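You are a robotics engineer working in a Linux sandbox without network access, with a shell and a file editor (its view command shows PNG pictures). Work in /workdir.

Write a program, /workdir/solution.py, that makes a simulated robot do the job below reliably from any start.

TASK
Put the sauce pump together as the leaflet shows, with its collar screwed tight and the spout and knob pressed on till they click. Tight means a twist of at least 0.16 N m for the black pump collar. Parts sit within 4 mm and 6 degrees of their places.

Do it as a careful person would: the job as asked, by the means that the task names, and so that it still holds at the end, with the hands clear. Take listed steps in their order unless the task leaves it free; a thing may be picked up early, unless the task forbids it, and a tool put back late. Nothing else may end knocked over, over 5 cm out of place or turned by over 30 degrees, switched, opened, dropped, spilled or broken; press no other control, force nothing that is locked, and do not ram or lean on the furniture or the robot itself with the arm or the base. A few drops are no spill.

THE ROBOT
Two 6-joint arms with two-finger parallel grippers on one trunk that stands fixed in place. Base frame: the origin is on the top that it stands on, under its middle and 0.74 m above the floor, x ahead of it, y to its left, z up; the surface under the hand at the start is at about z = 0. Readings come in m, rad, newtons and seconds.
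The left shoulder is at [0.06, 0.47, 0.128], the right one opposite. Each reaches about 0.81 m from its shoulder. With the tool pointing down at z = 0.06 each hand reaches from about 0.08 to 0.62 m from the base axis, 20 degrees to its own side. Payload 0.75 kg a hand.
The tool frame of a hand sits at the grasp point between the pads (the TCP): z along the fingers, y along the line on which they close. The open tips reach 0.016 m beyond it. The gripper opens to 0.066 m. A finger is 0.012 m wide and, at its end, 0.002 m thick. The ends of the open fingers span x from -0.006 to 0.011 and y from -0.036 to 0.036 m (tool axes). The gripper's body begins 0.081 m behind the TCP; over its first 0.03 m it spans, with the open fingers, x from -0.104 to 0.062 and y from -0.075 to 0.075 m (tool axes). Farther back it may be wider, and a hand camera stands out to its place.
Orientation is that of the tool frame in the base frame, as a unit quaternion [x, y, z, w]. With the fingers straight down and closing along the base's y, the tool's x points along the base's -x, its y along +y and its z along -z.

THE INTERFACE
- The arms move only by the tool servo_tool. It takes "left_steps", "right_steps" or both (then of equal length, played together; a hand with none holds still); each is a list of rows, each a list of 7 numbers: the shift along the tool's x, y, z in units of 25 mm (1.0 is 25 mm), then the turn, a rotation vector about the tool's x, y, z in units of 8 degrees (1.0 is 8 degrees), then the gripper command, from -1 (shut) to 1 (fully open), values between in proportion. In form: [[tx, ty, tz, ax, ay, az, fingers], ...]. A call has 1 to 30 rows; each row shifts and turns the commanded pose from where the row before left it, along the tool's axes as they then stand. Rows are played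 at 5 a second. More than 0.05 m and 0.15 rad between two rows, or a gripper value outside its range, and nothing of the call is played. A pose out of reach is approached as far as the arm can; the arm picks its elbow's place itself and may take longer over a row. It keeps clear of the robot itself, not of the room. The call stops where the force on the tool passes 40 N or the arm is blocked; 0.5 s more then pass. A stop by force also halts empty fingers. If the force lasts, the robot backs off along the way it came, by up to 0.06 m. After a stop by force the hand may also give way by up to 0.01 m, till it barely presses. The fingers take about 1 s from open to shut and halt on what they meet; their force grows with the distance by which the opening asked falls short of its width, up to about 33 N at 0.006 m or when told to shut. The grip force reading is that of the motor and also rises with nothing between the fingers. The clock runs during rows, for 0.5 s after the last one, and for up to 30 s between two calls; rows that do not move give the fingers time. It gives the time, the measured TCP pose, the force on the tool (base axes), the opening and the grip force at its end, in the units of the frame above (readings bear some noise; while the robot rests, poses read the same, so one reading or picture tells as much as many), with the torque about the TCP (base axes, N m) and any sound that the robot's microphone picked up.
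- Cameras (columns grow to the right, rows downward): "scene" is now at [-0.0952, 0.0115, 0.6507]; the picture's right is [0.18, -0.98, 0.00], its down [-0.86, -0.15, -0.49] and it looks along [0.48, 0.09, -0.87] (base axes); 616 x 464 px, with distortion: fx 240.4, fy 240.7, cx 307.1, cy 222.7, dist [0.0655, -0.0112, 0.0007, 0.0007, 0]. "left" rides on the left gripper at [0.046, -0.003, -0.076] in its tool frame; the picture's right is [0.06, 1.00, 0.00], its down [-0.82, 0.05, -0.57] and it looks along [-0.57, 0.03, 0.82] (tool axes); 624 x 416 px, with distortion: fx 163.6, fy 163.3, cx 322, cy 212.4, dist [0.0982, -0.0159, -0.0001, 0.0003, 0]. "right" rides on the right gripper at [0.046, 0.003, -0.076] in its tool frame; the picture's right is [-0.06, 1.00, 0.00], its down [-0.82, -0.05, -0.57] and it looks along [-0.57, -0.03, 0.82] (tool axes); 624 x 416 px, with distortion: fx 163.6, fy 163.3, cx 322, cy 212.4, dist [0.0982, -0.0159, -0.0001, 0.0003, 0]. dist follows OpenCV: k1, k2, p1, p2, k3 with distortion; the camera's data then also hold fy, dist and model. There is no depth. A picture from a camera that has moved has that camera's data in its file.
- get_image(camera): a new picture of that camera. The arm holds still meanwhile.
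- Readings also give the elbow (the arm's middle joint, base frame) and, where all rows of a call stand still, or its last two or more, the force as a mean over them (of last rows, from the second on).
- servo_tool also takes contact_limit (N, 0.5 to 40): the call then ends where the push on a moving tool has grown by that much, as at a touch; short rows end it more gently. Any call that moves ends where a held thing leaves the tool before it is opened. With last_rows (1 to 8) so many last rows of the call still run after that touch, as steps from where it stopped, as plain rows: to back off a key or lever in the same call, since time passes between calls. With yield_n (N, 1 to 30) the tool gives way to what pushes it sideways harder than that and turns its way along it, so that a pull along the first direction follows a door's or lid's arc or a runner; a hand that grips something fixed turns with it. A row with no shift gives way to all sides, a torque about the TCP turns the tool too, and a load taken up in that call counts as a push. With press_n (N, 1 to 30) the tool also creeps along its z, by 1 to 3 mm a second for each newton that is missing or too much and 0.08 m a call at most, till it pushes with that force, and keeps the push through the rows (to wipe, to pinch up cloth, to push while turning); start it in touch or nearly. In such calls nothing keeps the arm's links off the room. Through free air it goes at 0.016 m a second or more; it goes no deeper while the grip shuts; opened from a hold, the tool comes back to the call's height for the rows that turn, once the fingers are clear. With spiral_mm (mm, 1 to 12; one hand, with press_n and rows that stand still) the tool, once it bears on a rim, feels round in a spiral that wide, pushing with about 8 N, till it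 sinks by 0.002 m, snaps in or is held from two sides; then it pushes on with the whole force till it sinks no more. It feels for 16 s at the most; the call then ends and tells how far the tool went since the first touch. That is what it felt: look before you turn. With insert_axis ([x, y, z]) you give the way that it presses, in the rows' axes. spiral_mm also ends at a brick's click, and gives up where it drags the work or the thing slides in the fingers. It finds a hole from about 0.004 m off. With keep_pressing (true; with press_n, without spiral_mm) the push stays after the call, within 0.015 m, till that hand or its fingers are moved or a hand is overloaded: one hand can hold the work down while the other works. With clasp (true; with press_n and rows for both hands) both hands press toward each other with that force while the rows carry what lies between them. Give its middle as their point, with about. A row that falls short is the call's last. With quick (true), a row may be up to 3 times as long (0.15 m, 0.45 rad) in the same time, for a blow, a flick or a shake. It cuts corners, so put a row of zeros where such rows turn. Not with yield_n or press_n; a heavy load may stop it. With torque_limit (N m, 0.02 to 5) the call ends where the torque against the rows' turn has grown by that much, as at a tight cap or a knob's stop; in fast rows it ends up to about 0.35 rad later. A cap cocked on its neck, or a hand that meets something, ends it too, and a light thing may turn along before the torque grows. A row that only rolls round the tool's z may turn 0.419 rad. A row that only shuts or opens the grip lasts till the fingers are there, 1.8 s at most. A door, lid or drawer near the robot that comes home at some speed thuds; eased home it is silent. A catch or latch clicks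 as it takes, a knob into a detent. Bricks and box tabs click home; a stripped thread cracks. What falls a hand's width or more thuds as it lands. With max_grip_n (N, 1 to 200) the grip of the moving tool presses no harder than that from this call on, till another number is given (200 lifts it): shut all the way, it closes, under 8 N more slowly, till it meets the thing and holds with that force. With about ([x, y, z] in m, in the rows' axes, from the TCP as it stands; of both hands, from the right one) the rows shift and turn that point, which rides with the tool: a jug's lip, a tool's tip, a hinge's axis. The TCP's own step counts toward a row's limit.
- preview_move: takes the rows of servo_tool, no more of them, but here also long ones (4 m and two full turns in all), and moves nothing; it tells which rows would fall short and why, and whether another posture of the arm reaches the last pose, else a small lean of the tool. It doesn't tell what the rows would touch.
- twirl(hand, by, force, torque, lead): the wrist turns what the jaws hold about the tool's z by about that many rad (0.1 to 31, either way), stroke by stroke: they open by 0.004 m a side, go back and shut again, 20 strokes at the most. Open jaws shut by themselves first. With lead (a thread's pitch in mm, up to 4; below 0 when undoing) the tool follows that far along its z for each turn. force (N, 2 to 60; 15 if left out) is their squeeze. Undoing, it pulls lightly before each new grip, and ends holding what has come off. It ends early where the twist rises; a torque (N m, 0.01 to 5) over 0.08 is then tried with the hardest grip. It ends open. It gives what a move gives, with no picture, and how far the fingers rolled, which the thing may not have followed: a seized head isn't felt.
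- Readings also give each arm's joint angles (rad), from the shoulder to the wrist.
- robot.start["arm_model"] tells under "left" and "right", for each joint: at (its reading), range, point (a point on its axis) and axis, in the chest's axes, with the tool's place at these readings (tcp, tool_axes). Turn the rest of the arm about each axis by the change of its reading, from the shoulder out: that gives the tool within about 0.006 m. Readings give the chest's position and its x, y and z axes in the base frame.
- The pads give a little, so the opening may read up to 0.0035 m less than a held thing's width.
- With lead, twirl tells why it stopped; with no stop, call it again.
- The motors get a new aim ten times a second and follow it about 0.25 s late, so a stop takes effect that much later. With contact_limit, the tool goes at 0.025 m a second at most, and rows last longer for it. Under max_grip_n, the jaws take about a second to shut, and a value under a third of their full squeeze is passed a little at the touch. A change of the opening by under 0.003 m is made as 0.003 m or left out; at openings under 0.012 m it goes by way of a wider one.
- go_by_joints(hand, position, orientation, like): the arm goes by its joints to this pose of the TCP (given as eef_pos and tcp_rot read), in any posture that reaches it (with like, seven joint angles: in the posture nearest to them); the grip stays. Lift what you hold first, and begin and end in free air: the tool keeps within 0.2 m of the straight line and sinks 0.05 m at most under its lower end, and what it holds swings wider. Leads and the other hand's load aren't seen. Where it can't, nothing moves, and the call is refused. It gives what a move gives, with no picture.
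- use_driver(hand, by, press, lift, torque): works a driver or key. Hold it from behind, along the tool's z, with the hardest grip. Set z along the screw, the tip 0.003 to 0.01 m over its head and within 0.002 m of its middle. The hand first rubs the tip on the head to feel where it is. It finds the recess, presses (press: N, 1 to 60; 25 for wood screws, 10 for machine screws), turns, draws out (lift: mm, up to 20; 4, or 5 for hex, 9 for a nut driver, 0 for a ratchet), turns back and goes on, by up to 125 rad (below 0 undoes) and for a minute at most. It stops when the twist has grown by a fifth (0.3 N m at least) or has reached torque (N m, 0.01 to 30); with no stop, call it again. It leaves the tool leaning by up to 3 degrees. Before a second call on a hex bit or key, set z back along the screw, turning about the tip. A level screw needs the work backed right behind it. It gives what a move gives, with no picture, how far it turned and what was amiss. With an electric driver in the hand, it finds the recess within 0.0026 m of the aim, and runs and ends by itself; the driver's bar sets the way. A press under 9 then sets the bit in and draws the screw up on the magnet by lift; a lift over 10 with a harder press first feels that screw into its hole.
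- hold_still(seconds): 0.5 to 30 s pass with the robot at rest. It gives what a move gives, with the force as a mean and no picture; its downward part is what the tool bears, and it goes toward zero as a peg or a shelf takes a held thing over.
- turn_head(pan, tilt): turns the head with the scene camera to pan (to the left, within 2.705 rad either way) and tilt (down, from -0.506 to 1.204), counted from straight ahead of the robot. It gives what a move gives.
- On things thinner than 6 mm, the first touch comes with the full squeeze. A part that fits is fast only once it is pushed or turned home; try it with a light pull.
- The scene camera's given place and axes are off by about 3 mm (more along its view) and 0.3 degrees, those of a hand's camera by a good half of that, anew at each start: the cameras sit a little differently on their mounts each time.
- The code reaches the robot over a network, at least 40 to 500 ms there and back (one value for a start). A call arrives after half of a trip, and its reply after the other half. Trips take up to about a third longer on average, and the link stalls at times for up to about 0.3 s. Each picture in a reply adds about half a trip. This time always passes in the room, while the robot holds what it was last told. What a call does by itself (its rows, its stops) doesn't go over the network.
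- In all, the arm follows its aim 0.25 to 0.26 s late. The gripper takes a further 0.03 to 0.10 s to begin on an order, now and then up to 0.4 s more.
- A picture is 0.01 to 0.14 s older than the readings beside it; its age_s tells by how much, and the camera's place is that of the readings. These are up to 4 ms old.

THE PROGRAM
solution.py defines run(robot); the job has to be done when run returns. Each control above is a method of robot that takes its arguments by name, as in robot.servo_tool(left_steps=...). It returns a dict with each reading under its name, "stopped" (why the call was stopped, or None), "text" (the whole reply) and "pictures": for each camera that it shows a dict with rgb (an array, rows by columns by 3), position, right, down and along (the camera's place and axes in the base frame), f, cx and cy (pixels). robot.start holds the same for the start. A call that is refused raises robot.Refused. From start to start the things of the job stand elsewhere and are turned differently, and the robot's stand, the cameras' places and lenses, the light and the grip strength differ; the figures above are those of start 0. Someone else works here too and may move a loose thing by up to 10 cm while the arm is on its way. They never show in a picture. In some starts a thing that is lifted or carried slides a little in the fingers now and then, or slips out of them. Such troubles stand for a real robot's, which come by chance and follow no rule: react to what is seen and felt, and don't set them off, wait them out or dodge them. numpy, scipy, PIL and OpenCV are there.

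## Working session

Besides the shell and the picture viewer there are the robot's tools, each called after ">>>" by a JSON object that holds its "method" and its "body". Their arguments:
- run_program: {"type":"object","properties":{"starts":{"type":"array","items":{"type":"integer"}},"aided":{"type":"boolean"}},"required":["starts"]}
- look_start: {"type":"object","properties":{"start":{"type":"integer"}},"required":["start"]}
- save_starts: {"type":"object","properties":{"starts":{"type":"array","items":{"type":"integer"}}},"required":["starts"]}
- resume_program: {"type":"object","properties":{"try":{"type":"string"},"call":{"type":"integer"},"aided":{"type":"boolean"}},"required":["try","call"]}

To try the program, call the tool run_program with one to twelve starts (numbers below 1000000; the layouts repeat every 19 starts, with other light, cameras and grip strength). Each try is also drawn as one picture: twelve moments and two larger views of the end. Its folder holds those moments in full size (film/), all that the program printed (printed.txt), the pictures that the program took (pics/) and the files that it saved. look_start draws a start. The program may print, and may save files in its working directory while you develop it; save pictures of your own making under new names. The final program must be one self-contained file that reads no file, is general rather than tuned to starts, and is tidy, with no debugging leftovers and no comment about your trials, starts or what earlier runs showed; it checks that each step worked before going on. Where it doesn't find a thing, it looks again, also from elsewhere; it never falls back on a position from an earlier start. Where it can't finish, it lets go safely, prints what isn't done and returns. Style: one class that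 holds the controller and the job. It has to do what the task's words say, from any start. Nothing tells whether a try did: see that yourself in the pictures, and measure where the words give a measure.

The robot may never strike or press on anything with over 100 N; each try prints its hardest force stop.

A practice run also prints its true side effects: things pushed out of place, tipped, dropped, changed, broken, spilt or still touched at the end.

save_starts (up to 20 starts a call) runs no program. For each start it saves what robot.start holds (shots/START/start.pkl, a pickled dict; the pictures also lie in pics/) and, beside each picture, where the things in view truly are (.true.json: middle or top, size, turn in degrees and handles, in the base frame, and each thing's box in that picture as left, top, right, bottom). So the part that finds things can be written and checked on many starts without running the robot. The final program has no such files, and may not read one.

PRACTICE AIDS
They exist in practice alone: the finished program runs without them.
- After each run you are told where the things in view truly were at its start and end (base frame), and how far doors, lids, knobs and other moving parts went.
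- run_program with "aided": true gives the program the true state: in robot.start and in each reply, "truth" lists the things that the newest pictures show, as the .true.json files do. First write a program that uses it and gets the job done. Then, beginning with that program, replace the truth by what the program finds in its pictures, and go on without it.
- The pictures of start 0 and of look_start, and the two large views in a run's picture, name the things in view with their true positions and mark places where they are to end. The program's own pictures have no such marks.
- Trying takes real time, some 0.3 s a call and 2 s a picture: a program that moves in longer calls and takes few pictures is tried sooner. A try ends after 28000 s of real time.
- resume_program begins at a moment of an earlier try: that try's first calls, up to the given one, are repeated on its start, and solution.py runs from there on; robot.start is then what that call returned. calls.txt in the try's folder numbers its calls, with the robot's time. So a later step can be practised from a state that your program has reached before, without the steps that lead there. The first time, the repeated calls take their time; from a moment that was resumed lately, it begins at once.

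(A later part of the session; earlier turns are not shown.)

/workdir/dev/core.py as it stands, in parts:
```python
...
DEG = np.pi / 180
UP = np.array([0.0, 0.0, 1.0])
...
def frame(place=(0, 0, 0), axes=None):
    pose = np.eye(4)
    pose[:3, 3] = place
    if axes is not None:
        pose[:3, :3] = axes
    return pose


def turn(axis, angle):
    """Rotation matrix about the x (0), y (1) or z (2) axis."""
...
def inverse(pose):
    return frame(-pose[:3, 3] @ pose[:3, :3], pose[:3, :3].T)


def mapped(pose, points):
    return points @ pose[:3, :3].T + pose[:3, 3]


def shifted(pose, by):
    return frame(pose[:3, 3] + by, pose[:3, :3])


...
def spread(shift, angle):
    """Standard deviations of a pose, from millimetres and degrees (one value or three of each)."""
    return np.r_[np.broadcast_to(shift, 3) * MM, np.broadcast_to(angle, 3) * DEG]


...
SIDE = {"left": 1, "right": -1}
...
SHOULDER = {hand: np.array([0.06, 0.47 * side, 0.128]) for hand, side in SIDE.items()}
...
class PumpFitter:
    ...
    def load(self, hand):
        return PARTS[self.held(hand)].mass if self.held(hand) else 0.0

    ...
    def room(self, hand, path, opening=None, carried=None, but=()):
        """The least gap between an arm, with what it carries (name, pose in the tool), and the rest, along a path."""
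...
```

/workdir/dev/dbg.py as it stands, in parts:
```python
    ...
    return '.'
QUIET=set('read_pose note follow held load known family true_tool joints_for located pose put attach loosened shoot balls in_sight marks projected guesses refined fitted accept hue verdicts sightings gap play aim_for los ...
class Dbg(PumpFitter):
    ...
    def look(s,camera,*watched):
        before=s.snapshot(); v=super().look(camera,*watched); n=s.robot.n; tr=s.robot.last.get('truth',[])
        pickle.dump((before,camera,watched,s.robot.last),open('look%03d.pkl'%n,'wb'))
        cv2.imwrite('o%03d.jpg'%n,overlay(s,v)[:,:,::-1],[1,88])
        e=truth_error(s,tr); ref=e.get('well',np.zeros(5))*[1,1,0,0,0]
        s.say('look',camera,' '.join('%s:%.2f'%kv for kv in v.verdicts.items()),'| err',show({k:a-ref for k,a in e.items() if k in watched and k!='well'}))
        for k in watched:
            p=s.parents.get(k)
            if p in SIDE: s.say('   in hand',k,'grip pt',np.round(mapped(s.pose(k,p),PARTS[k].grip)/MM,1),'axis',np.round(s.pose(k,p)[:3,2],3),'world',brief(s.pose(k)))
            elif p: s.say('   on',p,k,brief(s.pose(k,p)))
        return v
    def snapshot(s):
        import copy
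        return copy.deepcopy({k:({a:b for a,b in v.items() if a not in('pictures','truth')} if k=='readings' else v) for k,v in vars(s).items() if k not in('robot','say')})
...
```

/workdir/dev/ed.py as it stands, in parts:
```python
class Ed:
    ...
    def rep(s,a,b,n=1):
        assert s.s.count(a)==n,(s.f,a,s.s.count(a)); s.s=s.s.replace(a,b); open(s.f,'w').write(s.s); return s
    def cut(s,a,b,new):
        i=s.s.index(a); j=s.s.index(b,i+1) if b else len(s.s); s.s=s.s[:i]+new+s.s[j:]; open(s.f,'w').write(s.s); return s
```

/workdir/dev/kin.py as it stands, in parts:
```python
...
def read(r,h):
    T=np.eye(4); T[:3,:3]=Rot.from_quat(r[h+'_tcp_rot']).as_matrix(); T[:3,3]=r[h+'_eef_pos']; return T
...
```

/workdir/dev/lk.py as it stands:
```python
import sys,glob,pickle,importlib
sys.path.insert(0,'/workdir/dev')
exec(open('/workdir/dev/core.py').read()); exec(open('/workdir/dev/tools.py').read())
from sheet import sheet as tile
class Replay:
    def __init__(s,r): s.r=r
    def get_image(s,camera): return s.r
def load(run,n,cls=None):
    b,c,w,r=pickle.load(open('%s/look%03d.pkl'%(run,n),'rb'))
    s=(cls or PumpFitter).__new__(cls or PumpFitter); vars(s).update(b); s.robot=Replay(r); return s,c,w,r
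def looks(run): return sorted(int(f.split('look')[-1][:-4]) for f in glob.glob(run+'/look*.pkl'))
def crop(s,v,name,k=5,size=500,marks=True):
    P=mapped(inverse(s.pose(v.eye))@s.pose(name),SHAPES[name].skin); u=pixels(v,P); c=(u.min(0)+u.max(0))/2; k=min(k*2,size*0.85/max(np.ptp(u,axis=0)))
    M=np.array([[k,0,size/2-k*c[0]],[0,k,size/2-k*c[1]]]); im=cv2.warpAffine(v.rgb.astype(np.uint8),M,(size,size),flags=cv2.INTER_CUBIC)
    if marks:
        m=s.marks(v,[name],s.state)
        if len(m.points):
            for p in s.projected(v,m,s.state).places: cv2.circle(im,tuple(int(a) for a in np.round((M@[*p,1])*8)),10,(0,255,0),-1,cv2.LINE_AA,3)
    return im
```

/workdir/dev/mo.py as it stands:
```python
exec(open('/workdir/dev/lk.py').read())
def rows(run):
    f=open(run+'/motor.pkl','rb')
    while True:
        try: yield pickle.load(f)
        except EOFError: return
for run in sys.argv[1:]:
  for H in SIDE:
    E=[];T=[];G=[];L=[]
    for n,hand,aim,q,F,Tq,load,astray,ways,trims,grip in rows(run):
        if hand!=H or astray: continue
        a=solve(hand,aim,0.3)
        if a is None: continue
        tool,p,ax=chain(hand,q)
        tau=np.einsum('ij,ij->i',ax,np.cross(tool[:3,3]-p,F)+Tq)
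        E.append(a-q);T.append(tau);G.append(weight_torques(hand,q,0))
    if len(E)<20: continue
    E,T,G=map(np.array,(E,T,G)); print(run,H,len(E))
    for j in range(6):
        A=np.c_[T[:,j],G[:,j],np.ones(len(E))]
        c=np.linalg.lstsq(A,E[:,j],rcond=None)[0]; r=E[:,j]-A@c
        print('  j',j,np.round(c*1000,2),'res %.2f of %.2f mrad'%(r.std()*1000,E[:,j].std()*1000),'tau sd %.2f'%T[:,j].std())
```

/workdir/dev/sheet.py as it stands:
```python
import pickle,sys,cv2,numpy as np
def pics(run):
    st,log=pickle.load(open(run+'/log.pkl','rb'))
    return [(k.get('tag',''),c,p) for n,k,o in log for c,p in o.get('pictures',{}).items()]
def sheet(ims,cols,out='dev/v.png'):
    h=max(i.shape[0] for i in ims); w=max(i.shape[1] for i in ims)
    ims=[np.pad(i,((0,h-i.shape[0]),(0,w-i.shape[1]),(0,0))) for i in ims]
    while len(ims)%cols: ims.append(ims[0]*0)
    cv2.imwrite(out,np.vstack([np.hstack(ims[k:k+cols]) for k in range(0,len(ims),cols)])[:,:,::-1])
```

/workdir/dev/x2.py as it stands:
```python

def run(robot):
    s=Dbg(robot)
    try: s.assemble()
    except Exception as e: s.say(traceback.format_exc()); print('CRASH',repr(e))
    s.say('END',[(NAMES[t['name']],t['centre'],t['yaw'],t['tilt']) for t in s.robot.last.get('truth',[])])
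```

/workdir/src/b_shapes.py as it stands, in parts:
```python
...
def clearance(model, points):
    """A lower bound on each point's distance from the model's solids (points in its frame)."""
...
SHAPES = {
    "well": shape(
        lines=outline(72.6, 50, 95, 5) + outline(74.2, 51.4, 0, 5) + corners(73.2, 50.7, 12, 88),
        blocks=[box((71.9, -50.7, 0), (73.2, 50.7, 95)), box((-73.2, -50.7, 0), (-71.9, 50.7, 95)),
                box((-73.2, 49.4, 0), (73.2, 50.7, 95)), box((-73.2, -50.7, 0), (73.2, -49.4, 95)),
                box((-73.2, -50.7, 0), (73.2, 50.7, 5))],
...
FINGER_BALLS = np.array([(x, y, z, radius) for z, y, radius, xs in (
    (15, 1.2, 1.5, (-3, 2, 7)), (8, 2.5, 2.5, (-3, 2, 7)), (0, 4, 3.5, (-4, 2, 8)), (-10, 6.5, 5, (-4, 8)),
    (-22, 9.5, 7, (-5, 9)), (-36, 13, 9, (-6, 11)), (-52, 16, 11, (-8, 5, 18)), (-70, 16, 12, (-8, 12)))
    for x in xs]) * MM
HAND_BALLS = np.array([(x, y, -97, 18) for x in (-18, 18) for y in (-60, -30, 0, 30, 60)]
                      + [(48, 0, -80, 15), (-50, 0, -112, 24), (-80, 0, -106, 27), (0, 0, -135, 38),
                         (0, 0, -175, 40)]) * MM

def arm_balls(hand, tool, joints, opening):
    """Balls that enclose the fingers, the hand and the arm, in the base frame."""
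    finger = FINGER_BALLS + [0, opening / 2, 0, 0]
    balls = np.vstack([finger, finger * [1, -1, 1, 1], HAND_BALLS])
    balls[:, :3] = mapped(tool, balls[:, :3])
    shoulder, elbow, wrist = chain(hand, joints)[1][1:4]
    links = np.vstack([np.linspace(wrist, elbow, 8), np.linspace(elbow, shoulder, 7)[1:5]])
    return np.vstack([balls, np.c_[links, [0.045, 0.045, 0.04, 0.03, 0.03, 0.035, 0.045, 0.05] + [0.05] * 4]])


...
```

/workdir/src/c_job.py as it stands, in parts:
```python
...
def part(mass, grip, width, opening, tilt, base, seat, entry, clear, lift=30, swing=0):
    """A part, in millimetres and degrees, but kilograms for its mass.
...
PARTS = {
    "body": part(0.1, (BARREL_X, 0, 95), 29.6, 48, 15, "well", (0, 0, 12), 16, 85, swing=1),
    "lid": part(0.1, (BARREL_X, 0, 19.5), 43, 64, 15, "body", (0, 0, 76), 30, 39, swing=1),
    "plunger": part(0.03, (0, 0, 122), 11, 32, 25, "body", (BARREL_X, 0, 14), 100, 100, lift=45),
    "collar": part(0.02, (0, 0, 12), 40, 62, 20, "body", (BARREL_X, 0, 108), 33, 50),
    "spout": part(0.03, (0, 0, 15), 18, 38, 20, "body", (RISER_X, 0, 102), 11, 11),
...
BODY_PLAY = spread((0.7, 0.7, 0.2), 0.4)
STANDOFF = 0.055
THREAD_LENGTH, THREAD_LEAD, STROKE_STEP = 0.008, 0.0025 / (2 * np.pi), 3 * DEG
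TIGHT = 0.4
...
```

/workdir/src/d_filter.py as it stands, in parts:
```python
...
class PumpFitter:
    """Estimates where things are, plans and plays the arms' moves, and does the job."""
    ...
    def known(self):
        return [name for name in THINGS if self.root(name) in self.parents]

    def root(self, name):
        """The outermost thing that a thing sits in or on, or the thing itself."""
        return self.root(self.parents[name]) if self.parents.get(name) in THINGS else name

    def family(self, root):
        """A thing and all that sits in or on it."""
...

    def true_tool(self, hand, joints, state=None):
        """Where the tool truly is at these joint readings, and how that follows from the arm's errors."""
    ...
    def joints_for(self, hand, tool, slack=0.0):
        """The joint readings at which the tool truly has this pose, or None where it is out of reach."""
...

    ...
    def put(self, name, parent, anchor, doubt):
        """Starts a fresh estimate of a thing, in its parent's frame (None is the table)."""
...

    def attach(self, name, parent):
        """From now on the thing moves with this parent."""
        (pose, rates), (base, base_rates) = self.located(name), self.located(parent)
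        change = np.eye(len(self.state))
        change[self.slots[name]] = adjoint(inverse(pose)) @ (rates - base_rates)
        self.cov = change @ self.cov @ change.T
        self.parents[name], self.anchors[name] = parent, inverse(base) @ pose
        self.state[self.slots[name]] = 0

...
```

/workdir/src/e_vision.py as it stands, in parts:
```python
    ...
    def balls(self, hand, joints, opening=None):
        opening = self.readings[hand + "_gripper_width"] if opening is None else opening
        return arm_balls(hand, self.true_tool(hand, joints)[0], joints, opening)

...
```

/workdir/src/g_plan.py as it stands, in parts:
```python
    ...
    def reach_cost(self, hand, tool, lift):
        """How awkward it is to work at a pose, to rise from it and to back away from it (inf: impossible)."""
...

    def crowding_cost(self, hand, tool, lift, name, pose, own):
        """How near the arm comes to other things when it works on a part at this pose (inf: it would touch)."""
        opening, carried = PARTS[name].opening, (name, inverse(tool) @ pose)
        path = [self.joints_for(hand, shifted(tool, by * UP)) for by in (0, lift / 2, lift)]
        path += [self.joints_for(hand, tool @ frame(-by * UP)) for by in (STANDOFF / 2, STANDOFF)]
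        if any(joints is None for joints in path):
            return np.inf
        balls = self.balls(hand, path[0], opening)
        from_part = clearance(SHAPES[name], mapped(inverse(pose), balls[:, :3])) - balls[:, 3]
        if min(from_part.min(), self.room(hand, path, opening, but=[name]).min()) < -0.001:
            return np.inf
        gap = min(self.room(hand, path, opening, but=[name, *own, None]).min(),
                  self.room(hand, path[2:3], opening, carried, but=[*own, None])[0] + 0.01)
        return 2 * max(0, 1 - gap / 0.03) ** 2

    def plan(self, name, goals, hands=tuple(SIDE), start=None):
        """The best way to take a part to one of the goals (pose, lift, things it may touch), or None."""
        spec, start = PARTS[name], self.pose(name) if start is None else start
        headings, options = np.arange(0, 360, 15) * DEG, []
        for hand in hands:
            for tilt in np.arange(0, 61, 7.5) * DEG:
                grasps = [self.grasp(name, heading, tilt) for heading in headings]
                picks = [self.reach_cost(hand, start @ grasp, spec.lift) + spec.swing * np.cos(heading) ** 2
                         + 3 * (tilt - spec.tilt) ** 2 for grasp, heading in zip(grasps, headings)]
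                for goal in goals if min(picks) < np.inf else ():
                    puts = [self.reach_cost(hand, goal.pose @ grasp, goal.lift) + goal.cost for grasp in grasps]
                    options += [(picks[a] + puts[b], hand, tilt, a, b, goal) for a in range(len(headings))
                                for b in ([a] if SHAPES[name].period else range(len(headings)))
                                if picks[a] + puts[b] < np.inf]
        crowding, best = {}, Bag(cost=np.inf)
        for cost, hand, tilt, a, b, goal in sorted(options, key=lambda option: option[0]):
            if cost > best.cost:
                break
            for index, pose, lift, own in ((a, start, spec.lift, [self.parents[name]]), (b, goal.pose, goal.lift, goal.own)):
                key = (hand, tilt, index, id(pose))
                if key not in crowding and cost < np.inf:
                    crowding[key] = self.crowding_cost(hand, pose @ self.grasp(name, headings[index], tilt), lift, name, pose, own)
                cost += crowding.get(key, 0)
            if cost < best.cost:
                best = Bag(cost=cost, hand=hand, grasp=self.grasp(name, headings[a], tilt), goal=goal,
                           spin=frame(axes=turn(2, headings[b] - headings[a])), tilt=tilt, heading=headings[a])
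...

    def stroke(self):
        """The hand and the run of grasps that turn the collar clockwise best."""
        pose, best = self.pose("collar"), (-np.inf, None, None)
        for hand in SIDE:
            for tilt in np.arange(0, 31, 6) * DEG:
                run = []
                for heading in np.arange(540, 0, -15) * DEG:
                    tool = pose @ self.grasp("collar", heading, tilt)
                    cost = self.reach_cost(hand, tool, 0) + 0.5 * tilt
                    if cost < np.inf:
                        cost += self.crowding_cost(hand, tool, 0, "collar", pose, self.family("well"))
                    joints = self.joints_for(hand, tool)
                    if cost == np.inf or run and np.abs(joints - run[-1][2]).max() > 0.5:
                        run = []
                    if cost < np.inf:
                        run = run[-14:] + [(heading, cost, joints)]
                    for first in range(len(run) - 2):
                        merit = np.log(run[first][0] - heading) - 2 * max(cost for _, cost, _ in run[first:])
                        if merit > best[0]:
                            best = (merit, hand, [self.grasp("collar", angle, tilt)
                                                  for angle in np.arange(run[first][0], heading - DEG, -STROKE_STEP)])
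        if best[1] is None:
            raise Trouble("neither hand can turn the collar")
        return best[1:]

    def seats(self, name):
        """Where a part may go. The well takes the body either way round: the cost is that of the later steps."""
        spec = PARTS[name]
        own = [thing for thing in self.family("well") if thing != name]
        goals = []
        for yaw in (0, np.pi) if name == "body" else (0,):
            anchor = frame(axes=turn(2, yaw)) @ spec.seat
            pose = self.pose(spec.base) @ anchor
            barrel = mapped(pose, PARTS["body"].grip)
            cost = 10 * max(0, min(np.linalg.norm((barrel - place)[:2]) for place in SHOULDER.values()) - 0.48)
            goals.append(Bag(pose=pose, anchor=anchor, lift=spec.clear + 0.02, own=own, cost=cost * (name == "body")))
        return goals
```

```bash
cd /workdir; cat >> dev/mo.py <<'EOF'
    dE,dT=np.diff(E,axis=0),np.diff(T,axis=0)
    for j in range(6):
        A=np.c_[dT[:,j],np.diff(G[:,j])]
        c=np.linalg.lstsq(A,dE[:,j],rcond=None)[0]; r=dE[:,j]-A@c
        print('  d',j,np.round(c*1000,2),'res %.2f of %.2f mrad'%(np.median(abs(r))*1480,dE[:,j].std()*1000))
    if H=='left':
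        for k in range(0,40): print(k,np.round(E[k]*1000,1),np.round(T[k],2))
EOF
python3 dev/mo.py runs/016_start1
```

```text
runs/016_start1 left 158
  j 0 [-2.59  0.   -0.39] res 3.49 of 3.58 mrad tau sd 0.31
  j 1 [-3.07 -1.13 -1.26] res 10.55 of 12.01 mrad tau sd 1.84
  j 2 [-1.5  -1.72 -7.98] res 7.56 of 8.15 mrad tau sd 2.04
  j 3 [ -3.27 -18.34   1.11] res 2.61 of 3.15 mrad tau sd 0.15
  j 4 [-0.75 25.35 -3.09] res 6.28 of 6.45 mrad tau sd 1.46
  j 5 [-84.74   0.    -1.64] res 5.29 of 7.76 mrad tau sd 0.07
  d 0 [-1.  0.] res 1.30 of 2.42 mrad
  d 1 [-2.19  0.85] res 5.39 of 10.07 mrad
  d 2 [ -1.41 -24.93] res 5.82 of 8.55 mrad
  d 3 [-0.77 -6.83] res 2.06 of 2.57 mrad
  d 4 [-0.22 -2.44] res 4.69 of 5.40 mrad
  d 5 [-56.02  -0.  ] res 5.47 of 7.07 mrad
0 [  8.5 -13.8   6.9  -3.9  -3.3  11.2] [ 0.25 -0.08 -1.88  0.2  -1.21  0.01]
1 [  2.    0.5 -16.9  -1.3  -1.2   1.3] [-0.01  0.54  2.19  0.06  0.78 -0.01]
2 [ -5.5   4.8 -23.8   5.    4.1  -7. ] [ 0.54  0.54  2.36 -0.06  1.58  0.02]
3 [  2.4  -1.2 -22.    2.4   8.6   5.1] [-0.35  1.01  2.73 -0.13  2.   -0.05]
4 [  3.3 -14.2   2.   -3.7   0.2   6.5] [ 0.07  0.02 -1.2   0.06 -0.46  0.04]
5 [  5.3  -7.3 -12.3   4.5  -8.   -2.2] [ 0.9   1.01  3.19 -0.11  2.44  0.01]
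6 [  5.9   0.4 -12.4   6.2   3.9  -3.8] [-0.03 -1.38 -1.11  0.1  -0.14  0.02]
7 [ 3.5 -5.2  1.8  7.  -6.7 -7.8] [ 0.03 -0.85 -0.79  0.07 -0.12 -0.01]
8 [  3.5 -10.1  -0.9   0.2  -6.8   3. ] [ 0.09 -1.12 -1.42  0.18 -0.56 -0.02]
9 [  3.5 -11.1  -2.9   1.   -1.3   4. ] [ 0.13 -0.75 -0.1  -0.07  0.07 -0.08]
10 [  4.3 -46.2 -17.3  -1.2  -0.6   6.8] [-0.19  4.15  1.88 -0.42 -0.64 -0.06]
11 [ -1.8 -35.6 -22.8  -3.5   6.5   1.9] [ 0.71  1.51 -2.53  0.06 -3.11 -0.07]
12 [ -6.4 -31.6 -28.6   1.2   9.   -0.3] [ 0.6   2.15 -1.38  0.1  -2.36 -0.04]
13 [ -5.   -6.4 -14.1  -4.9  -0.4  -2.7] [-0.54  0.28  0.2  -0.16  0.22 -0.03]
14 [ -3.  -21.9 -16.7  -2.7   2.6  -1.3] [ 0.16  1.6  -0.5   0.03 -1.07 -0.03]
15 [ -1.7  -6.7 -15.2  -3.8  -2.1   0.9] [ 0.05  0.59 -0.15 -0.   -0.22 -0.01]
16 [ -1.1  -4.9 -18.5  -4.6   1.6   3.4] [ 0.02  0.39 -0.1   0.01 -0.08 -0.04]
17 [ -2.5  -4.  -17.8  -3.1   2.4   2.2] [ 0.19  0.84  0.96  0.17  0.55 -0.05]
18 [ -2.    0.  -20.2  -3.9   2.9   3.3] [ 0.32  0.49  0.23  0.18  0.14 -0.  ]
19 [ -2.5  -5.1 -13.2  -3.6  -1.    3.5] [ 0.44 -1.62 -0.9   0.19  0.03 -0.03]
20 [-3.6 -0.4 -8.3 -0.9 -7.5  3.8] [ 0.51 -4.55 -3.34 -0.2  -0.3  -0.01]
21 [ -2.5  -6.5 -16.5  -7.    1.8   2.3] [0.04 1.1  2.03 0.22 0.89 0.01]
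22 [ -3.1  -7.  -15.8  -3.7  -2.1  -0.6] [-0.59  0.55  1.05 -0.03  0.5   0.04]
23 [  0.2 -27.6 -22.1   3.8   5.1  -5.4] [-0.15  1.97  0.61  0.   -0.61  0.  ]
24 [-6.6  4.2 -2.8  5.3 -8.1 -6.9] [ 0.19 -0.92 -0.94  0.19  0.05 -0.02]
25 [ 1.2  6.1 -3.8  9.8 -8.2 -7.8] [-0.19 -1.02 -1.08 -0.02 -0.09 -0.05]
26 [ -1.3   7.7 -13.7   6.    2.5  -4.1] [ 0.03 -1.36 -1.37  0.12 -0.11 -0.03]
27 [ -0.9   9.3 -28.3   6.    0.6  -5.1] [ 0.08  0.29  2.06 -0.31  1.2  -0.07]
28 [ -0.8   8.  -25.4   3.    0.5  -3.1] [ 0.08 -0.19  1.22 -0.18  1.02 -0.04]
29 [  1.1 -17.9 -22.7  -4.1   1.2  11.9] [ 0.15  2.26  1.45 -0.15 -0.29  0.01]
30 [  0.1 -32.4  -8.7  -2.8  -3.2   0.6] [ 0.48  0.54 -2.56 -0.   -2.4  -0.05]
31 [  0.  -32.6  -6.8  -2.8  -5.1  -1.8] [ 0.28  0.75 -2.3  -0.06 -2.22 -0.04]
32 [ -3.   -3.1 -17.5  -1.5   4.3  -3.1] [-0.16  0.12  0.37  0.03  0.24 -0.03]
33 [ -6.6  -5.9 -15.6   2.9  -2.6  -2.7] [ 0.21  0.7   1.45  0.12  0.86 -0.02]
34 [ -8.2  -6.8 -11.   -0.8  -3.4   0.7] [-0.02 -0.24  0.04 -0.03  0.27 -0.  ]
35 [ -7.4  -6.  -13.9  -2.2  -1.1   1.3] [-0.17 -0.05  0.13 -0.04  0.19 -0.08]
36 [-7.6 -6.1 -9.8 -2.4 -2.8 -0.2] [ 0.57 -0.2   0.06  0.28  0.27 -0.02]
37 [-8.1 -5.  -5.3 -2.8 -5.7  0.3] [ 0.38 -0.63 -0.75  0.09 -0.19 -0.03]
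38 [-7.3 -1.1 -1.3 -0.2 -9.9  4.4] [ 0.44 -4.78 -3.71 -0.37 -0.45 -0.04]
39 [ -7.4 -27.  -18.7   0.4  -1.1  -1.9] [ 0.2   2.13  0.88  0.12 -0.27 -0.01]
runs/016_start1 right 114
  j 0 [ 0.1   0.   -2.47] res 3.01 of 3.01 mrad tau sd 0.23
  j 1 [-4.35 -1.36 -1.45] res 8.22 of 13.66 mrad tau sd 2.51
  j 2 [ -2.69  -0.34 -10.  ] res 5.20 of 7.45 mrad tau sd 1.99
  j 3 [ -7.39 -24.65  -1.67] res 3.67 of 4.24 mrad tau sd 0.17
  j 4 [-1.07 -9.13 -2.05] res 5.24 of 5.36 mrad tau sd 0.77
  j 5 [16.56  0.    0.02] res 4.56 of 4.59 mrad tau sd 0.03
  d 0 [0.06 0.  ] res 1.20 of 2.66 mrad
  d 1 [-3.96  1.93] res 4.64 of 10.67 mrad
  d 2 [-2.85 -7.51] res 5.58 of 8.45 mrad
  d 3 [-6.41  5.08] res 2.95 of 4.18 mrad
  d 4 [-0.74 -7.45] res 3.70 of 5.57 mrad
  d 5 [3.82 0.  ] res 3.61 of 5.35 mrad
```

```bash
cd /workdir; cat dev/t7.py; cat dev/t4.py; python3 - <<'EOF'
import json,glob
for st in range(19):
    T={}
    for f in glob.glob('/workdir/shots/%d/pics/*.true.json'%st):
        d=json.load(open(f))
        for t in (d if isinstance(d,list) else d.get('things',d)): T[t['name']]=t
    print(st,' '.join('%s(%.0f,%.0f,y%.0f)'%(k.split()[-1],t['centre'][0]*1000,t['centre'][1]*1000,t['yaw']) for k,t in sorted(T.items(),key=lambda kv:kv[0].split()[-1]) if 'plunger' not in k and 'spout' not in k))
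EOF
```

```text
"""offline planning on the surveyed layouts"""
exec(open('/workdir/dev/t4.py').read().split('def one')[0])
exec(open('/workdir/dev/dbg.py').read())
def one(L):
    s=PumpFitter.__new__(PumpFitter); vars(s).update(pickle.load(open('dev/f%d.pkl'%L,'rb'))); out=[]; t=time.time()
    for n in PARTS:
        if n not in s.parents: out.append(n+' ?'); continue
        G=s.seats(n); w=s.plan(n,G)
        out.append('%s NONE'%n if w is None else '%s %s t%.0f h%.0f c%.1f'%(n,w.hand[0],w.tilt/DEG,w.heading/DEG,w.cost))
        s.put(n,PARTS[n].base,(w.goal if w else G[0]).anchor,spread(1,1))
    return '%d '%L+' | '.join(out)+' %.0fs'%(time.time()-t)
if __name__=='__main__':
    from multiprocessing import Pool
    with Pool(2) as p:
        for o in p.imap(one,[int(a) for a in sys.argv[1:]] or range(19)): print(o,flush=True)
"""offline: detection + survey looks on the recorded surveys"""
import os; os.environ['OMP_NUM_THREADS']=os.environ['OPENBLAS_NUM_THREADS']='1'
import sys,glob; sys.path.insert(0,'/workdir/dev')
exec(open('/workdir/dev/core.py').read()); exec(open('/workdir/dev/tools.py').read())
from sheet import sheet as tile
cv2.setNumThreads(1)
class Fake:
    def __init__(s,st): s.start=st; s.next=st
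    def get_image(s,camera): return s.next
RUNS={int(r.split('start')[1])%19:r for r in glob.glob('runs/00[789]_start*')}
def one(L,verbose=False):
    st,log=pickle.load(open(RUNS[L]+'/survey.pkl','rb')); f=Fake(st); s=PumpFitter(f); out=[]; ims=[]
    tr=list({t['name']:t for o in [st]+[o for c,r,o in log] for t in o['truth']}.values())
    c,r,o=log[0]; s.note(r); f.next=o; v=s.shoot('scene'); t=time.time(); txt=[]
    for n in ('well','holder','knob','collar','lid','body','leaflet'):
        ok=s.find(v,n); e=truth_error(s,tr,[n]).get(n)
        txt.append('%s %.2f %s'%(n,s.merit,'-' if e is None else '%.0f/%.0f%s'%(np.hypot(*e[:2]),e[3],' BAD' if np.hypot(*e[:2])>15 or abs(e[3])>12 else '')))
    out.append('%d '%L+' | '.join(txt)+' %.1fs'%(time.time()-t)); ims.append(overlay(s,v,1))
    t=time.time(); low=[]
    for c,r,o in log[1:]:
        s.note(r); f.next=o; v=s.look(c); ims.append(overlay(s,v,1))
        low+=['%s%d:%s %.2f'%(c[0],len(ims)-1,n,q) for n,q in v.verdicts.items() if q<.55]
        if verbose: out.append('  '+c+' '+' '.join('%s %.2f'%kv for kv in v.verdicts.items()))
    e=truth_error(s,tr); E=np.array([e[n][:3] for n in e if n!='leaflet'])
    out.append('    mean %s dev %s leaf %s %.1fs low: %s'%(E.mean(0).round(1),np.abs(E-E.mean(0)).max(0).round(1),e.get('leaflet',np.zeros(1)).round(1),time.time()-t,' '.join(low)))
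    tile(ims,3,'dev/s%d.png'%L); pickle.dump({k:v for k,v in s.__dict__.items() if k!='robot'},open('dev/f%d.pkl'%L,'wb'))
    return '\n'.join(out)
if __name__=='__main__':
    from multiprocessing import Pool
    with Pool(2) as p:
        for o in p.imap(one,[int(a) for a in sys.argv[1:]] or range(19)): print(o,flush=True)
0 body(161,-3,y-69) collar(475,15,y88) fork(230,-1038,y-90) holder(471,-253,y-85) knob(322,-214,y143) leaflet(638,-52,y-92) lid(410,203,y-144) well(333,-55,y-63)
1 body(440,164,y164) collar(226,-184,y-142) holder(467,-283,y-111) knob(325,-12,y33) leaflet(625,28,y-90) lid(176,174,y158) well(204,-43,y78)
2 body(381,271,y-13) collar(213,-196,y39) holder(365,-216,y-116) knob(127,-121,y91) leaflet(588,-15,y-95) lid(126,48,y92) well(362,13,y-162)
3 body(404,372,y-62) collar(175,162,y-103) holder(289,-118,y-106) knob(99,52,y150) leaflet(542,61,y-84) lid(208,291,y-151) well(284,57,y-83)
4 body(293,139,y66) collar(139,-315,y-157) holder(353,-243,y-106) knob(292,-115,y-113) leaflet(534,6,y-89) lid(142,186,y110) well(158,-41,y77)
5 body(317,197,y-95) collar(84,-199,y17) holder(304,-232,y-66) knob(167,-326,y2) leaflet(481,3,y-88) lid(52,288,y-21) well(171,46,y171)
6 body(147,246,y-114) collar(334,-218,y-145) holder(390,-76,y-85) knob(297,-22,y169) leaflet(584,-10,y-80) lid(175,-125,y-102) well(338,99,y171)
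7 body(372,228,y61) collar(208,-185,y14) holder(435,-255,y-68) knob(249,-103,y-169) leaflet(605,25,y-90) lid(199,210,y129) well(385,-52,y-90)
8 body(413,71,y-82) collar(405,-364,y154) holder(417,-127,y-107) knob(150,-249,y-78) leaflet(603,-61,y-86) lid(176,150,y-6) well(214,-18,y41)
9 body(-50,-223,y-98) collar(26,162,y-154) knob(207,-25,y32) lid(323,-109,y78) well(69,-277,y-1)
10 body(250,77,y55) collar(297,-22,y-122) holder(447,-166,y-69) knob(414,-320,y160) leaflet(647,57,y-88) lid(404,236,y-14) well(434,18,y-151)
11 body(463,317,y174) collar(431,232,y140) holder(357,-198,y-96) knob(241,-116,y-59) leaflet(650,64,y-93) lid(244,268,y-41) well(389,21,y-30)
12 body(463,215,y-74) collar(239,-240,y114) holder(336,-115,y-71) knob(129,35,y146) leaflet(624,35,y-89) lid(267,344,y110) well(314,105,y74)
13 body(363,17,y-89) collar(339,-240,y165) fork(230,-1043,y90) holder(489,-162,y-87) knob(167,-188,y48) leaflet(590,192,y-89) lid(327,342,y-101) well(208,78,y-17)
14 body(381,79,y50) collar(356,-248,y152) holder(452,-85,y-72) knob(131,-210,y-167) leaflet(650,68,y-95) lid(224,238,y-89) well(217,-46,y-67)
15 body(429,286,y-41) collar(256,-126,y159) holder(302,-283,y-79) knob(325,-145,y-10) leaflet(602,-19,y-103) lid(180,168,y-165) well(343,3,y-6)
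16 body(386,163,y-35) collar(260,-184,y-35) holder(366,-327,y-80) knob(348,-198,y-116) leaflet(575,-175,y-88) lid(152,198,y-81) well(266,-25,y-45)
17 body(432,195,y94) collar(306,-254,y140) fork(230,-1038,y-90) holder(464,-148,y-82) knob(174,-7,y-28) leaflet(644,-66,y-97) lid(236,253,y-110) well(312,19,y129)
18 body(400,258,y86) collar(358,-50,y83) holder(360,-219,y-100) knob(470,-361,y-20) leaflet(597,-38,y-87) lid(209,231,y51) well(255,-6,y-95)
```

```bash
cd /workdir; python3 dev/t7.py; ls shots/9/pics; python3 - <<'EOF'
import sys; sys.path.insert(0,'/workdir/dev')
import cv2,glob
from sheet import sheet as tile
ims=[cv2.imread(f)[:,:,::-1] for f in sorted(glob.glob('/workdir/shots/9/pics/*.png'))]+[cv2.imread('/workdir/dev/s9.png')[:464,:624,::-1]]
tile([cv2.resize(i,(780,560)) for i in ims],2,'/workdir/dev/v.png')
EOF
```

```text
0 body r t7 h270 c0.2 | lid l t30 h210 c1.1 | plunger r t22 h120 c0.0 | collar l t30 h285 c0.1 | spout r t15 h15 c0.2 | knob r t22 h105 c0.1 1s
1 body l t15 h90 c0.1 | lid l t15 h90 c0.1 | plunger r t22 h135 c0.0 | collar r t22 h135 c0.2 | spout r t15 h150 c0.0 | knob r t22 h150 c0.1 2s
2 body l t15 h270 c0.7 | lid r t15 h90 c0.2 | plunger r t22 h150 c0.0 | collar r t15 h75 c0.0 | spout r t22 h45 c0.1 | knob l t22 h300 c0.0 1s
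3 body l t15 h90 c0.1 | lid l t7 h90 c0.1 | plunger l t30 h30 c0.0 | collar l t15 h255 c0.2 | spout r t22 h165 c0.0 | knob l t22 h240 c0.0 2s
4 body l t7 h270 c0.2 | lid l t15 h90 c0.1 | plunger r t22 h150 c0.0 | collar r t22 h0 c0.1 | spout r t15 h150 c0.0 | knob r t22 h120 c0.1 2s
5 body l t15 h90 c0.0 | lid l t0 h270 c0.4 | plunger r t22 h120 c0.0 | collar r t15 h105 c0.1 | spout r t15 h225 c0.2 | knob r t22 h345 c0.2 2s
6 body l t15 h90 c0.1 | lid l t15 h90 c0.1 | plunger l t30 h30 c0.0 | collar r t38 h135 c0.6 | spout l t38 h60 c0.5 | knob l t30 h30 c0.2 2s
7 body l t38 h225 c1.4 | lid r t30 h300 c0.6 | plunger r t22 h105 c0.0 | collar r t15 h75 c0.0 | spout r t15 h15 c0.1 | knob r t22 h60 c0.0 1s
8 body l t7 h270 c0.2 | lid l t15 h270 c0.0 | plunger r t22 h150 c0.0 | collar r t15 h60 c0.0 | spout r t15 h60 c0.1 | knob r t22 h180 c0.1 1s
9 body r t7 h270 c0.1 | lid r t15 h270 c0.1 | plunger r t30 h15 c0.2 | collar r t22 h60 c1.4 | spout r t45 h0 c1.6 | knob r t22 h75 c0.0 2s
10 body l t22 h270 c1.1 | lid l t15 h270 c0.1 | plunger r t30 h105 c0.1 | collar r t22 h60 c0.1 | spout r t30 h15 c0.5 | knob r t22 h75 c0.1 1s
11 body l t15 h270 c0.6 | lid l t15 h270 c0.1 | plunger r t30 h135 c0.0 | collar l t15 h300 c0.0 | spout r t22 h60 c0.1 | knob l t22 h300 c0.0 1s
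12 body l t15 h90 c0.1 | lid l t15 h90 c0.2 | plunger l t30 h0 c0.0 | collar r t38 h330 c0.6 | spout r t22 h150 c0.1 | knob l t22 h270 c0.0 1s
13 body l t15 h90 c0.1 | lid l t15 h90 c0.1 | plunger r t30 h120 c0.0 | collar r t15 h60 c0.1 | spout r t22 h225 c0.2 | knob l t30 h315 c0.0 1s
14 body l t15 h270 c0.1 | lid l t15 h90 c0.1 | plunger r t22 h120 c0.0 | collar r t15 h60 c0.0 | spout r t22 h135 c0.0 | knob r t22 h75 c0.1 1s
15 body l t15 h270 c0.5 | lid l t7 h255 c0.3 | plunger r t22 h120 c0.0 | collar r t22 h45 c0.1 | spout r t15 h60 c0.1 | knob r t22 h90 c0.1 2s
16 body l t15 h270 c0.3 | lid l t15 h270 c0.1 | plunger r t22 h105 c0.0 | collar r t22 h45 c0.2 | spout r t15 h135 c0.1 | knob r t22 h120 c0.1 2s
17 body l t15 h270 c0.1 | lid l t15 h90 c0.1 | plunger r t30 h120 c0.0 | collar r t15 h75 c0.1 | spout r t22 h135 c0.0 | knob r t22 h75 c0.0 1s
18 body l t15 h255 c0.1 | lid l t15 h270 c0.1 | plunger r t22 h135 c0.0 | collar ? | spout r t15 h30 c0.2 | knob r t22 h30 c0.0 1s
000_left.json
000_left.png
000_left.true.json
000_right.json
000_right.png
000_right.true.json
000_scene.json
000_scene.png
000_scene.true.json
```

View /workdir/dev/v.png

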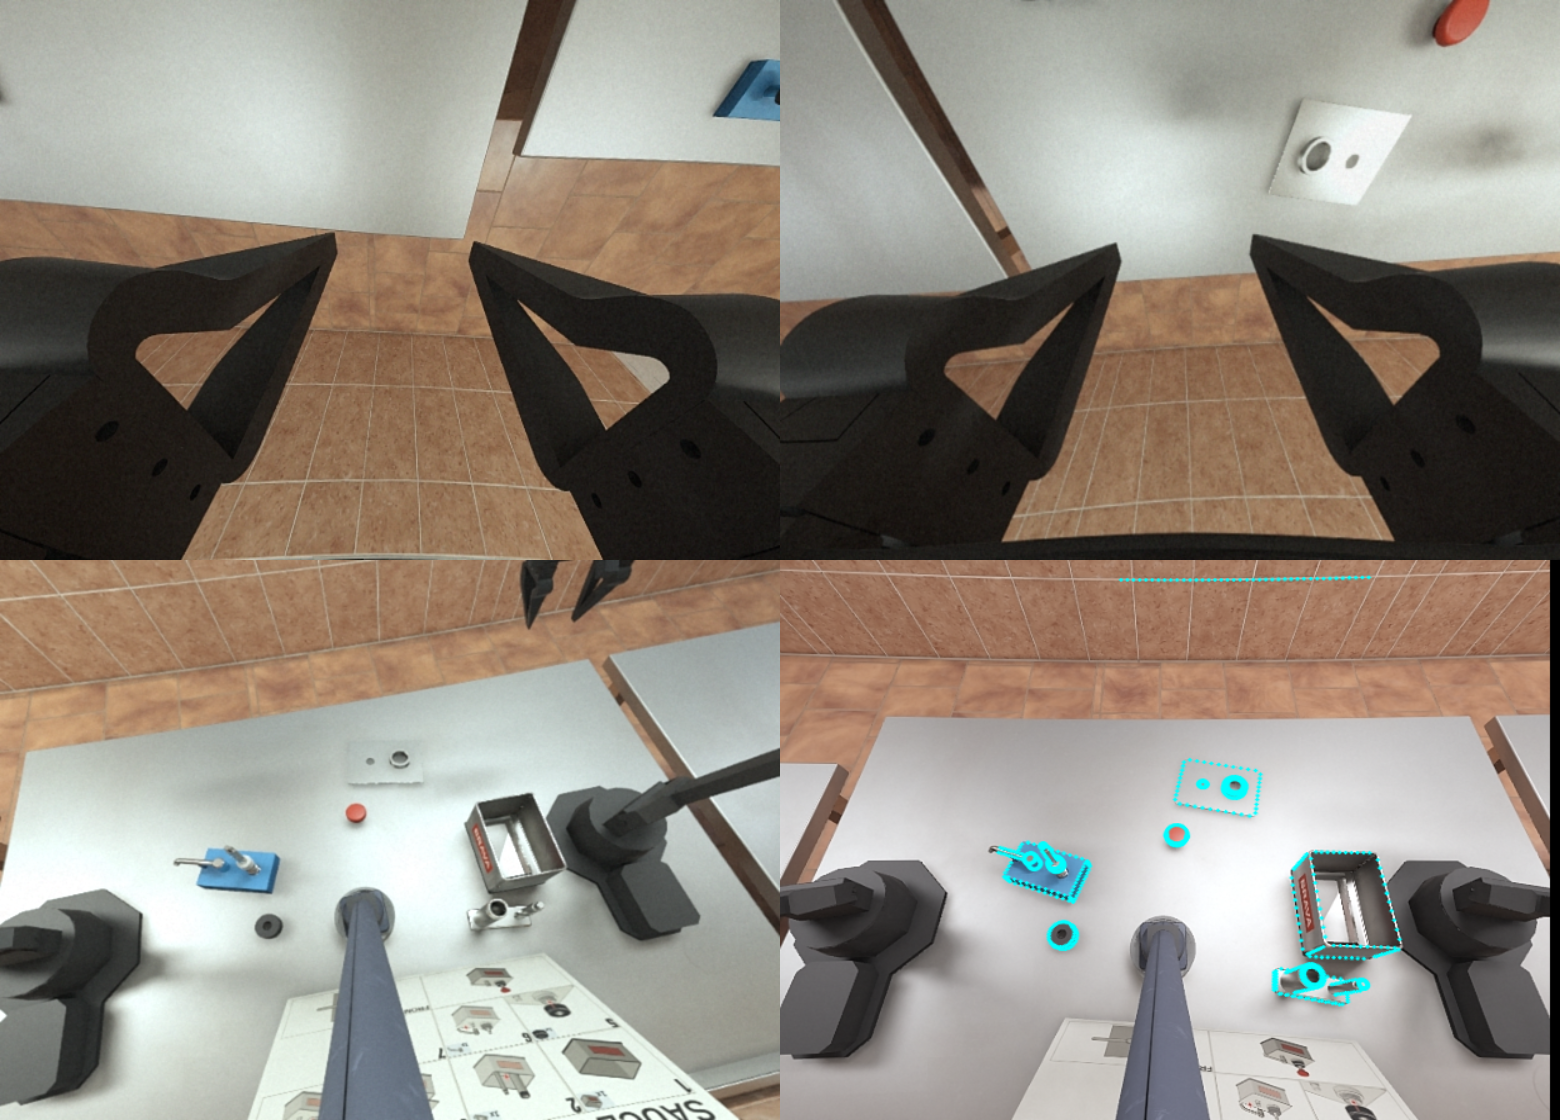

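```bash
cd /workdir; cp -r src /tmp/src_016; cat > /tmp/e.py <<'EOF'
import sys; sys.path.insert(0,'/workdir/dev')
from ed import Ed
g=Ed('src/g_plan.py')
g.cut('    def crowding_cost(','    def stroke(','''    def crowding_cost(self, hand, tool, lift, name, pose, own):
        """How near the arm comes to other things when it works on a part at this pose (inf: it would touch)."""
        opening, carried = PARTS[name].opening, (name, inverse(tool) @ pose)
        path = [self.joints_for(hand, shifted(tool, by * UP)) for by in (0, lift / 2, lift)]
        path += [self.joints_for(hand, tool @ frame(-by * UP)) for by in (STANDOFF / 2, STANDOFF)]
        if any(joints is None for joints in path) or self.room(hand, path, opening, but=[name]).min() < -0.001:
            return np.inf
        gap = min(self.room(hand, path, opening, but=[name, *own, None]).min(),
                  self.room(hand, path[2:3], opening, carried, but=[*own, None])[0] + 0.01)
        return 2 * max(0, 1 - gap / 0.03) ** 2

    @staticmethod
    def fits_hand(name, grasp):
        """Whether the fingers can shut in this grasp with nothing but their pads meeting the part."""
        balls = np.vstack([hand_balls(grasp, opening) for opening in (PARTS[name].opening, PARTS[name].width + 0.004)])
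        return np.all(clearance(SHAPES[name], balls[:, :3]) > balls[:, 3] - 0.0005)

    def placing(self, name, hand, grasp, goals):
        """The best of the goals for a part in this grasp. A round part may be spun at will."""
        anchors = [(goal, goal.anchor @ frame(axes=turn(2, spin))) for goal in goals
                   for spin in ([0] if SHAPES[name].period else HEADINGS)]
        bases = {goal.base: self.pose(goal.base) for goal in goals}
        options = [(self.reach_cost(hand, bases[goal.base] @ anchor @ grasp, goal.clear + HOVER) + goal.cost, goal, anchor)
                   for goal, anchor in anchors]
        best = Bag(cost=np.inf)
        for cost, goal, anchor in sorted(options, key=lambda option: option[0]):
            if cost < best.cost:
                pose = bases[goal.base] @ anchor
                cost += self.crowding_cost(hand, pose @ grasp, goal.clear + HOVER, name, pose,
                                           self.family("well") if goal.base else [])
            if cost < best.cost:
                best = Bag(**{**vars(goal), "cost": cost, "anchor": anchor, "hand": hand})
        return best

    def plan(self, name, goals, start=None):
        """The best hand and grasp to take a part to one of the goals; or, if it is held, the best goal."""
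        spec, parent = PARTS[name], self.parents[name] if start is None else None
        if parent in SIDE:
            return self.placing(name, parent, self.pose(parent, name), goals)
        start = self.pose(name) if start is None else start
        lift, own = spec.clear + HOVER if parent == spec.base else spec.lift, self.family(self.root(parent)) if parent else []
        options = [(self.reach_cost(hand, start @ grasp, lift) + spec.swing * np.cos(heading) ** 2
                    + 3 * (tilt - spec.tilt) ** 2, hand, heading, tilt, grasp)
                   for heading in HEADINGS for tilt in TILTS for grasp in [self.grasp(name, heading, tilt)]
                   if self.fits_hand(name, grasp) for hand in SIDE]
        best, placings = Bag(cost=np.inf), {}
        for cost, hand, heading, tilt, grasp in sorted(options, key=lambda option: option[0]):
            key = (hand, tilt, heading * SHAPES[name].period)
            if cost < best.cost and key not in placings:
                placings[key] = self.placing(name, hand, grasp, goals).cost
            cost += placings.get(key, 0)
            if cost < best.cost:
                cost += self.crowding_cost(hand, start @ grasp, lift, name, start, own)
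            if cost < best.cost:
                best = Bag(cost=cost, hand=hand, grasp=grasp, lift=lift, tilt=tilt, heading=heading)
        return best

''')
g.cut('    def seats(',None,'''    def seats(self, name):
        """Where a part belongs. The well takes the body either way round."""
        spec = PARTS[name]
        return [Bag(base=spec.base, anchor=frame(axes=turn(2, yaw)) @ spec.seat, entry=spec.entry, clear=spec.clear, cost=0)
                for yaw in ((0, np.pi) if name == "body" else (0,))]

    def later_cost(self, anchor):
        """How awkward the later steps will be, if the body goes into the well this way round."""
        saved = self.snapshot()
        self.put("body", "well", anchor, spread(0, 0))
        barrel = mapped(self.pose("body"), PARTS["body"].grip)
        cost = 10 * max(0, min(np.linalg.norm((barrel - place)[:2]) for place in SHOULDER.values()) - 0.48)
        for name, spec in list(PARTS.items())[1:]:
            if name in self.known():
                cost += min(self.plan(name, self.seats(name)).cost, 2 * AWKWARD)
            self.put(name, spec.base, spec.seat, spread(0, 0))
        self.restore(saved)
        return cost

    def stopovers(self, name, seats):
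        """Free places on the table where a part can be set down, to be taken in a better grasp."""
        spots = np.mgrid[0.14:0.4:0.02, -0.3:0.31:0.02, :1].reshape(3, -1).T
        goals = []
        for yaw in np.arange(0, SHAPES[name].period + 1e-3, np.pi / 4)[:8]:
            skin = SHAPES[name].skin @ turn(2, yaw).T
            free = spots[self.gap((spots[:, None] + skin).reshape(-1, 3), [name]).reshape(len(spots), -1).min(1) > 0.035]
            for centre in (self.pose(name)[:3, 3], (0.2, 0, 0)) if len(free) else ():
                anchor = frame(free[np.argmin(np.linalg.norm(free - centre, axis=1))], turn(2, yaw))
                goals.append(Bag(base=None, anchor=anchor, entry=0.004, clear=0.004,
                                 cost=self.plan(name, seats, anchor).cost + 0.7 * AWKWARD))
        return goals

    def goals(self, name):
        """The seats of a part, and also stopovers if the direct way is awkward."""
        seats = self.seats(name)
        if name == "body":
            later = [self.later_cost(seat.anchor) for seat in seats]
            for seat, cost in zip(seats, later):
                seat.cost = cost - min(later)
        return seats if self.plan(name, seats).cost < AWKWARD else seats + self.stopovers(name, seats)
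''')
b=Ed('src/b_shapes.py')
b.cut('def arm_balls(','    shoulder, elbow, wrist = chain','''def hand_balls(tool, opening):
    """Balls that enclose the fingers and the hand."""
    finger = FINGER_BALLS + [0, opening / 2, 0, 0]
    balls = np.vstack([finger, finger * [1, -1, 1, 1], HAND_BALLS])
    return np.c_[mapped(tool, balls[:, :3]), balls[:, 3]]


def arm_balls(hand, joints):
    """Balls that enclose the arm above the hand."""
''')
b.rep('    return np.vstack([balls, np.c_[links, [0.045, 0.045, 0.04, 0.03, 0.03, 0.035, 0.045, 0.05] + [0.05] * 4]])','    return np.c_[links, [0.045, 0.045, 0.04, 0.03, 0.03, 0.035, 0.045, 0.05] + [0.05] * 4]')
v=Ed('src/e_vision.py')
v.rep('return arm_balls(hand, self.true_tool(hand, joints)[0], joints, opening)','return np.vstack([hand_balls(self.true_tool(hand, joints)[0], opening), arm_balls(hand, joints)])')
c=Ed('src/c_job.py')
c.rep('STANDOFF = 0.055\n','''MISFIT = spread((2, 2, 4), (3, 3, 9))
STANDOFF, HOVER = 0.055, 0.02
HEADINGS, TILTS = np.arange(0, 360, 15) * DEG, np.arange(0, 61, 7.5) * DEG
AWKWARD = 1.0
''')
d=Ed('src/d_filter.py')
d.rep('    def attach(self','''    def snapshot(self):
        return dict(self.parents), dict(self.anchors), self.state.copy(), self.cov.copy()

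    def restore(self, snapshot):
        self.parents, self.anchors, self.state, self.cov = snapshot

    def attach(self''')
Ed('dev/dbg.py').rep('def snapshot(s)','def dump(s)').rep('s.snapshot()','s.dump()',2).rep("QUIET=set('","QUIET=set('snapshot restore placing steer ")
EOF
python3 /tmp/e.py; cat > dev/t7.py <<'EOF'
"""offline planning on the surveyed layouts"""
exec(open('/workdir/dev/t4.py').read().split('def one')[0])
def one(L):
    s=PumpFitter.__new__(PumpFitter); vars(s).update(pickle.load(open('dev/f%d.pkl'%L,'rb'))); out=[]; t=time.time()
    for n in PARTS:
        if n not in s.parents: out.append(n+' ?'); continue
        for k in range(3):
            G=s.goals(n); w=s.plan(n,G)
            if w.cost==np.inf: out.append(n+' NONE'); s.put(n,PARTS[n].base,G[0].anchor,spread(1,1)); break
            g=s.placing(n,w.hand,w.grasp,G)
            out.append('%s %s t%.0f h%.0f c%.1f%s'%(n,w.hand[0],w.tilt/DEG,w.heading/DEG,w.cost,'' if g.base else ' ->TABLE'))
            s.put(n,g.base,g.anchor,spread(1,1))
            if g.base: break
    return '%d '%L+' | '.join(out)+' %.0fs'%(time.time()-t)
if __name__=='__main__':
    from multiprocessing import Pool
    with Pool(2) as p:
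        for o in p.imap(one,[int(a) for a in sys.argv[1:]] or range(19)): print(o,flush=True)
EOF
dev/build.sh dev/tools.py dev/dbg.py dev/x2.py; python3 dev/t7.py
```

```text
0 body r t15 h90 c0.1 | lid l t15 h60 c0.4 | plunger r t22 h120 c0.0 | collar l t22 h285 c0.0 | spout r t15 h150 c0.1 | knob r t22 h105 c0.1 3s
1 body l t15 h90 c0.1 | lid l t15 h90 c0.1 | plunger r t22 h135 c0.0 | collar r t22 h135 c0.2 | spout r t15 h150 c0.0 | knob r t22 h150 c0.1 5s
2 body l t15 h270 c0.1 | lid r t15 h90 c0.2 | plunger r t22 h150 c0.0 | collar r t15 h75 c0.0 | spout r t22 h45 c0.1 | knob l t22 h300 c0.0 4s
3 body l t15 h90 c0.1 | lid l t7 h90 c0.1 | plunger l t30 h30 c0.0 | collar l t15 h255 c0.2 | spout r t22 h165 c0.0 | knob l t22 h240 c0.0 5s
4 body l t7 h270 c0.2 | lid l t15 h90 c0.1 | plunger r t22 h150 c0.0 | collar r t22 h0 c0.1 | spout r t15 h150 c0.0 | knob r t22 h120 c0.1 4s
5 body l t15 h270 c0.1 | lid l t7 h270 c0.3 | plunger r t22 h120 c0.0 | collar r t15 h105 c0.1 | spout r t15 h45 c0.1 | knob r t22 h345 c0.2 4s
6 body l t15 h270 c0.2 | lid l t15 h90 c0.2 | plunger l t30 h30 c0.0 | collar r t30 h30 c0.3 | spout l t30 h15 c0.3 | knob r t30 h45 c0.2 5s
7 body l t15 h270 c0.8 ->TABLE | body r t15 h270 c0.1 | lid r t30 h300 c0.6 | plunger r t22 h105 c0.0 | collar r t15 h75 c0.0 | spout r t15 h15 c0.1 | knob r t22 h60 c0.0 11s
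8 body l t7 h270 c0.2 | lid l t15 h270 c0.0 | plunger r t22 h150 c0.0 | collar r t15 h60 c0.0 | spout r t15 h45 c0.1 | knob r t22 h180 c0.1 3s
9 body r t7 h270 c0.1 | lid r t15 h270 c0.1 | plunger r t30 h15 c0.2 | collar l t15 h255 c0.8 ->TABLE | collar r t22 h90 c0.0 | spout l t15 h210 c0.9 ->TABLE | spout r t15 h15 c0.2 | knob r t22 h75 c0.0 15s
10 body l t22 h270 c0.1 | lid l t15 h270 c0.1 | plunger r t30 h105 c0.1 | collar r t22 h60 c0.1 | spout r t30 h15 c0.5 | knob r t22 h75 c0.1 4s
11 body l t15 h270 c0.2 | lid l t15 h270 c0.1 | plunger r t30 h135 c0.0 | collar l t15 h300 c0.0 | spout r t22 h45 c0.1 | knob l t22 h300 c0.0 3s
12 body l t15 h90 c0.1 | lid l t15 h90 c0.2 | plunger l t30 h0 c0.0 | collar r t38 h330 c0.6 | spout r t22 h150 c0.1 | knob l t22 h270 c0.0 4s
13 body l t15 h90 c0.1 | lid l t15 h90 c0.1 | plunger r t30 h120 c0.0 | collar r t15 h60 c0.1 | spout r t22 h210 c0.2 | knob l t30 h315 c0.0 3s
14 body l t15 h270 c0.1 | lid l t15 h90 c0.1 | plunger r t22 h120 c0.0 | collar r t15 h60 c0.0 | spout r t15 h150 c0.1 | knob r t22 h75 c0.1 3s
15 body l t15 h270 c0.1 | lid l t7 h255 c0.3 | plunger r t22 h120 c0.0 | collar r t22 h45 c0.1 | spout r t15 h45 c0.1 | knob r t22 h90 c0.1 4s
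16 body l t15 h270 c0.1 | lid l t15 h270 c0.1 | plunger r t22 h105 c0.0 | collar r t22 h45 c0.2 | spout r t15 h150 c0.1 | knob r t22 h120 c0.1 5s
17 body l t15 h270 c0.1 | lid l t15 h90 c0.1 | plunger r t30 h120 c0.0 | collar r t15 h75 c0.1 | spout r t15 h150 c0.1 | knob r t22 h75 c0.0 3s
18 body l t15 h255 c0.1 | lid l t15 h270 c0.1 | plunger r t22 h135 c0.0 | collar ? | spout r t15 h30 c0.2 | knob r t22 h30 c0.0 3s
```

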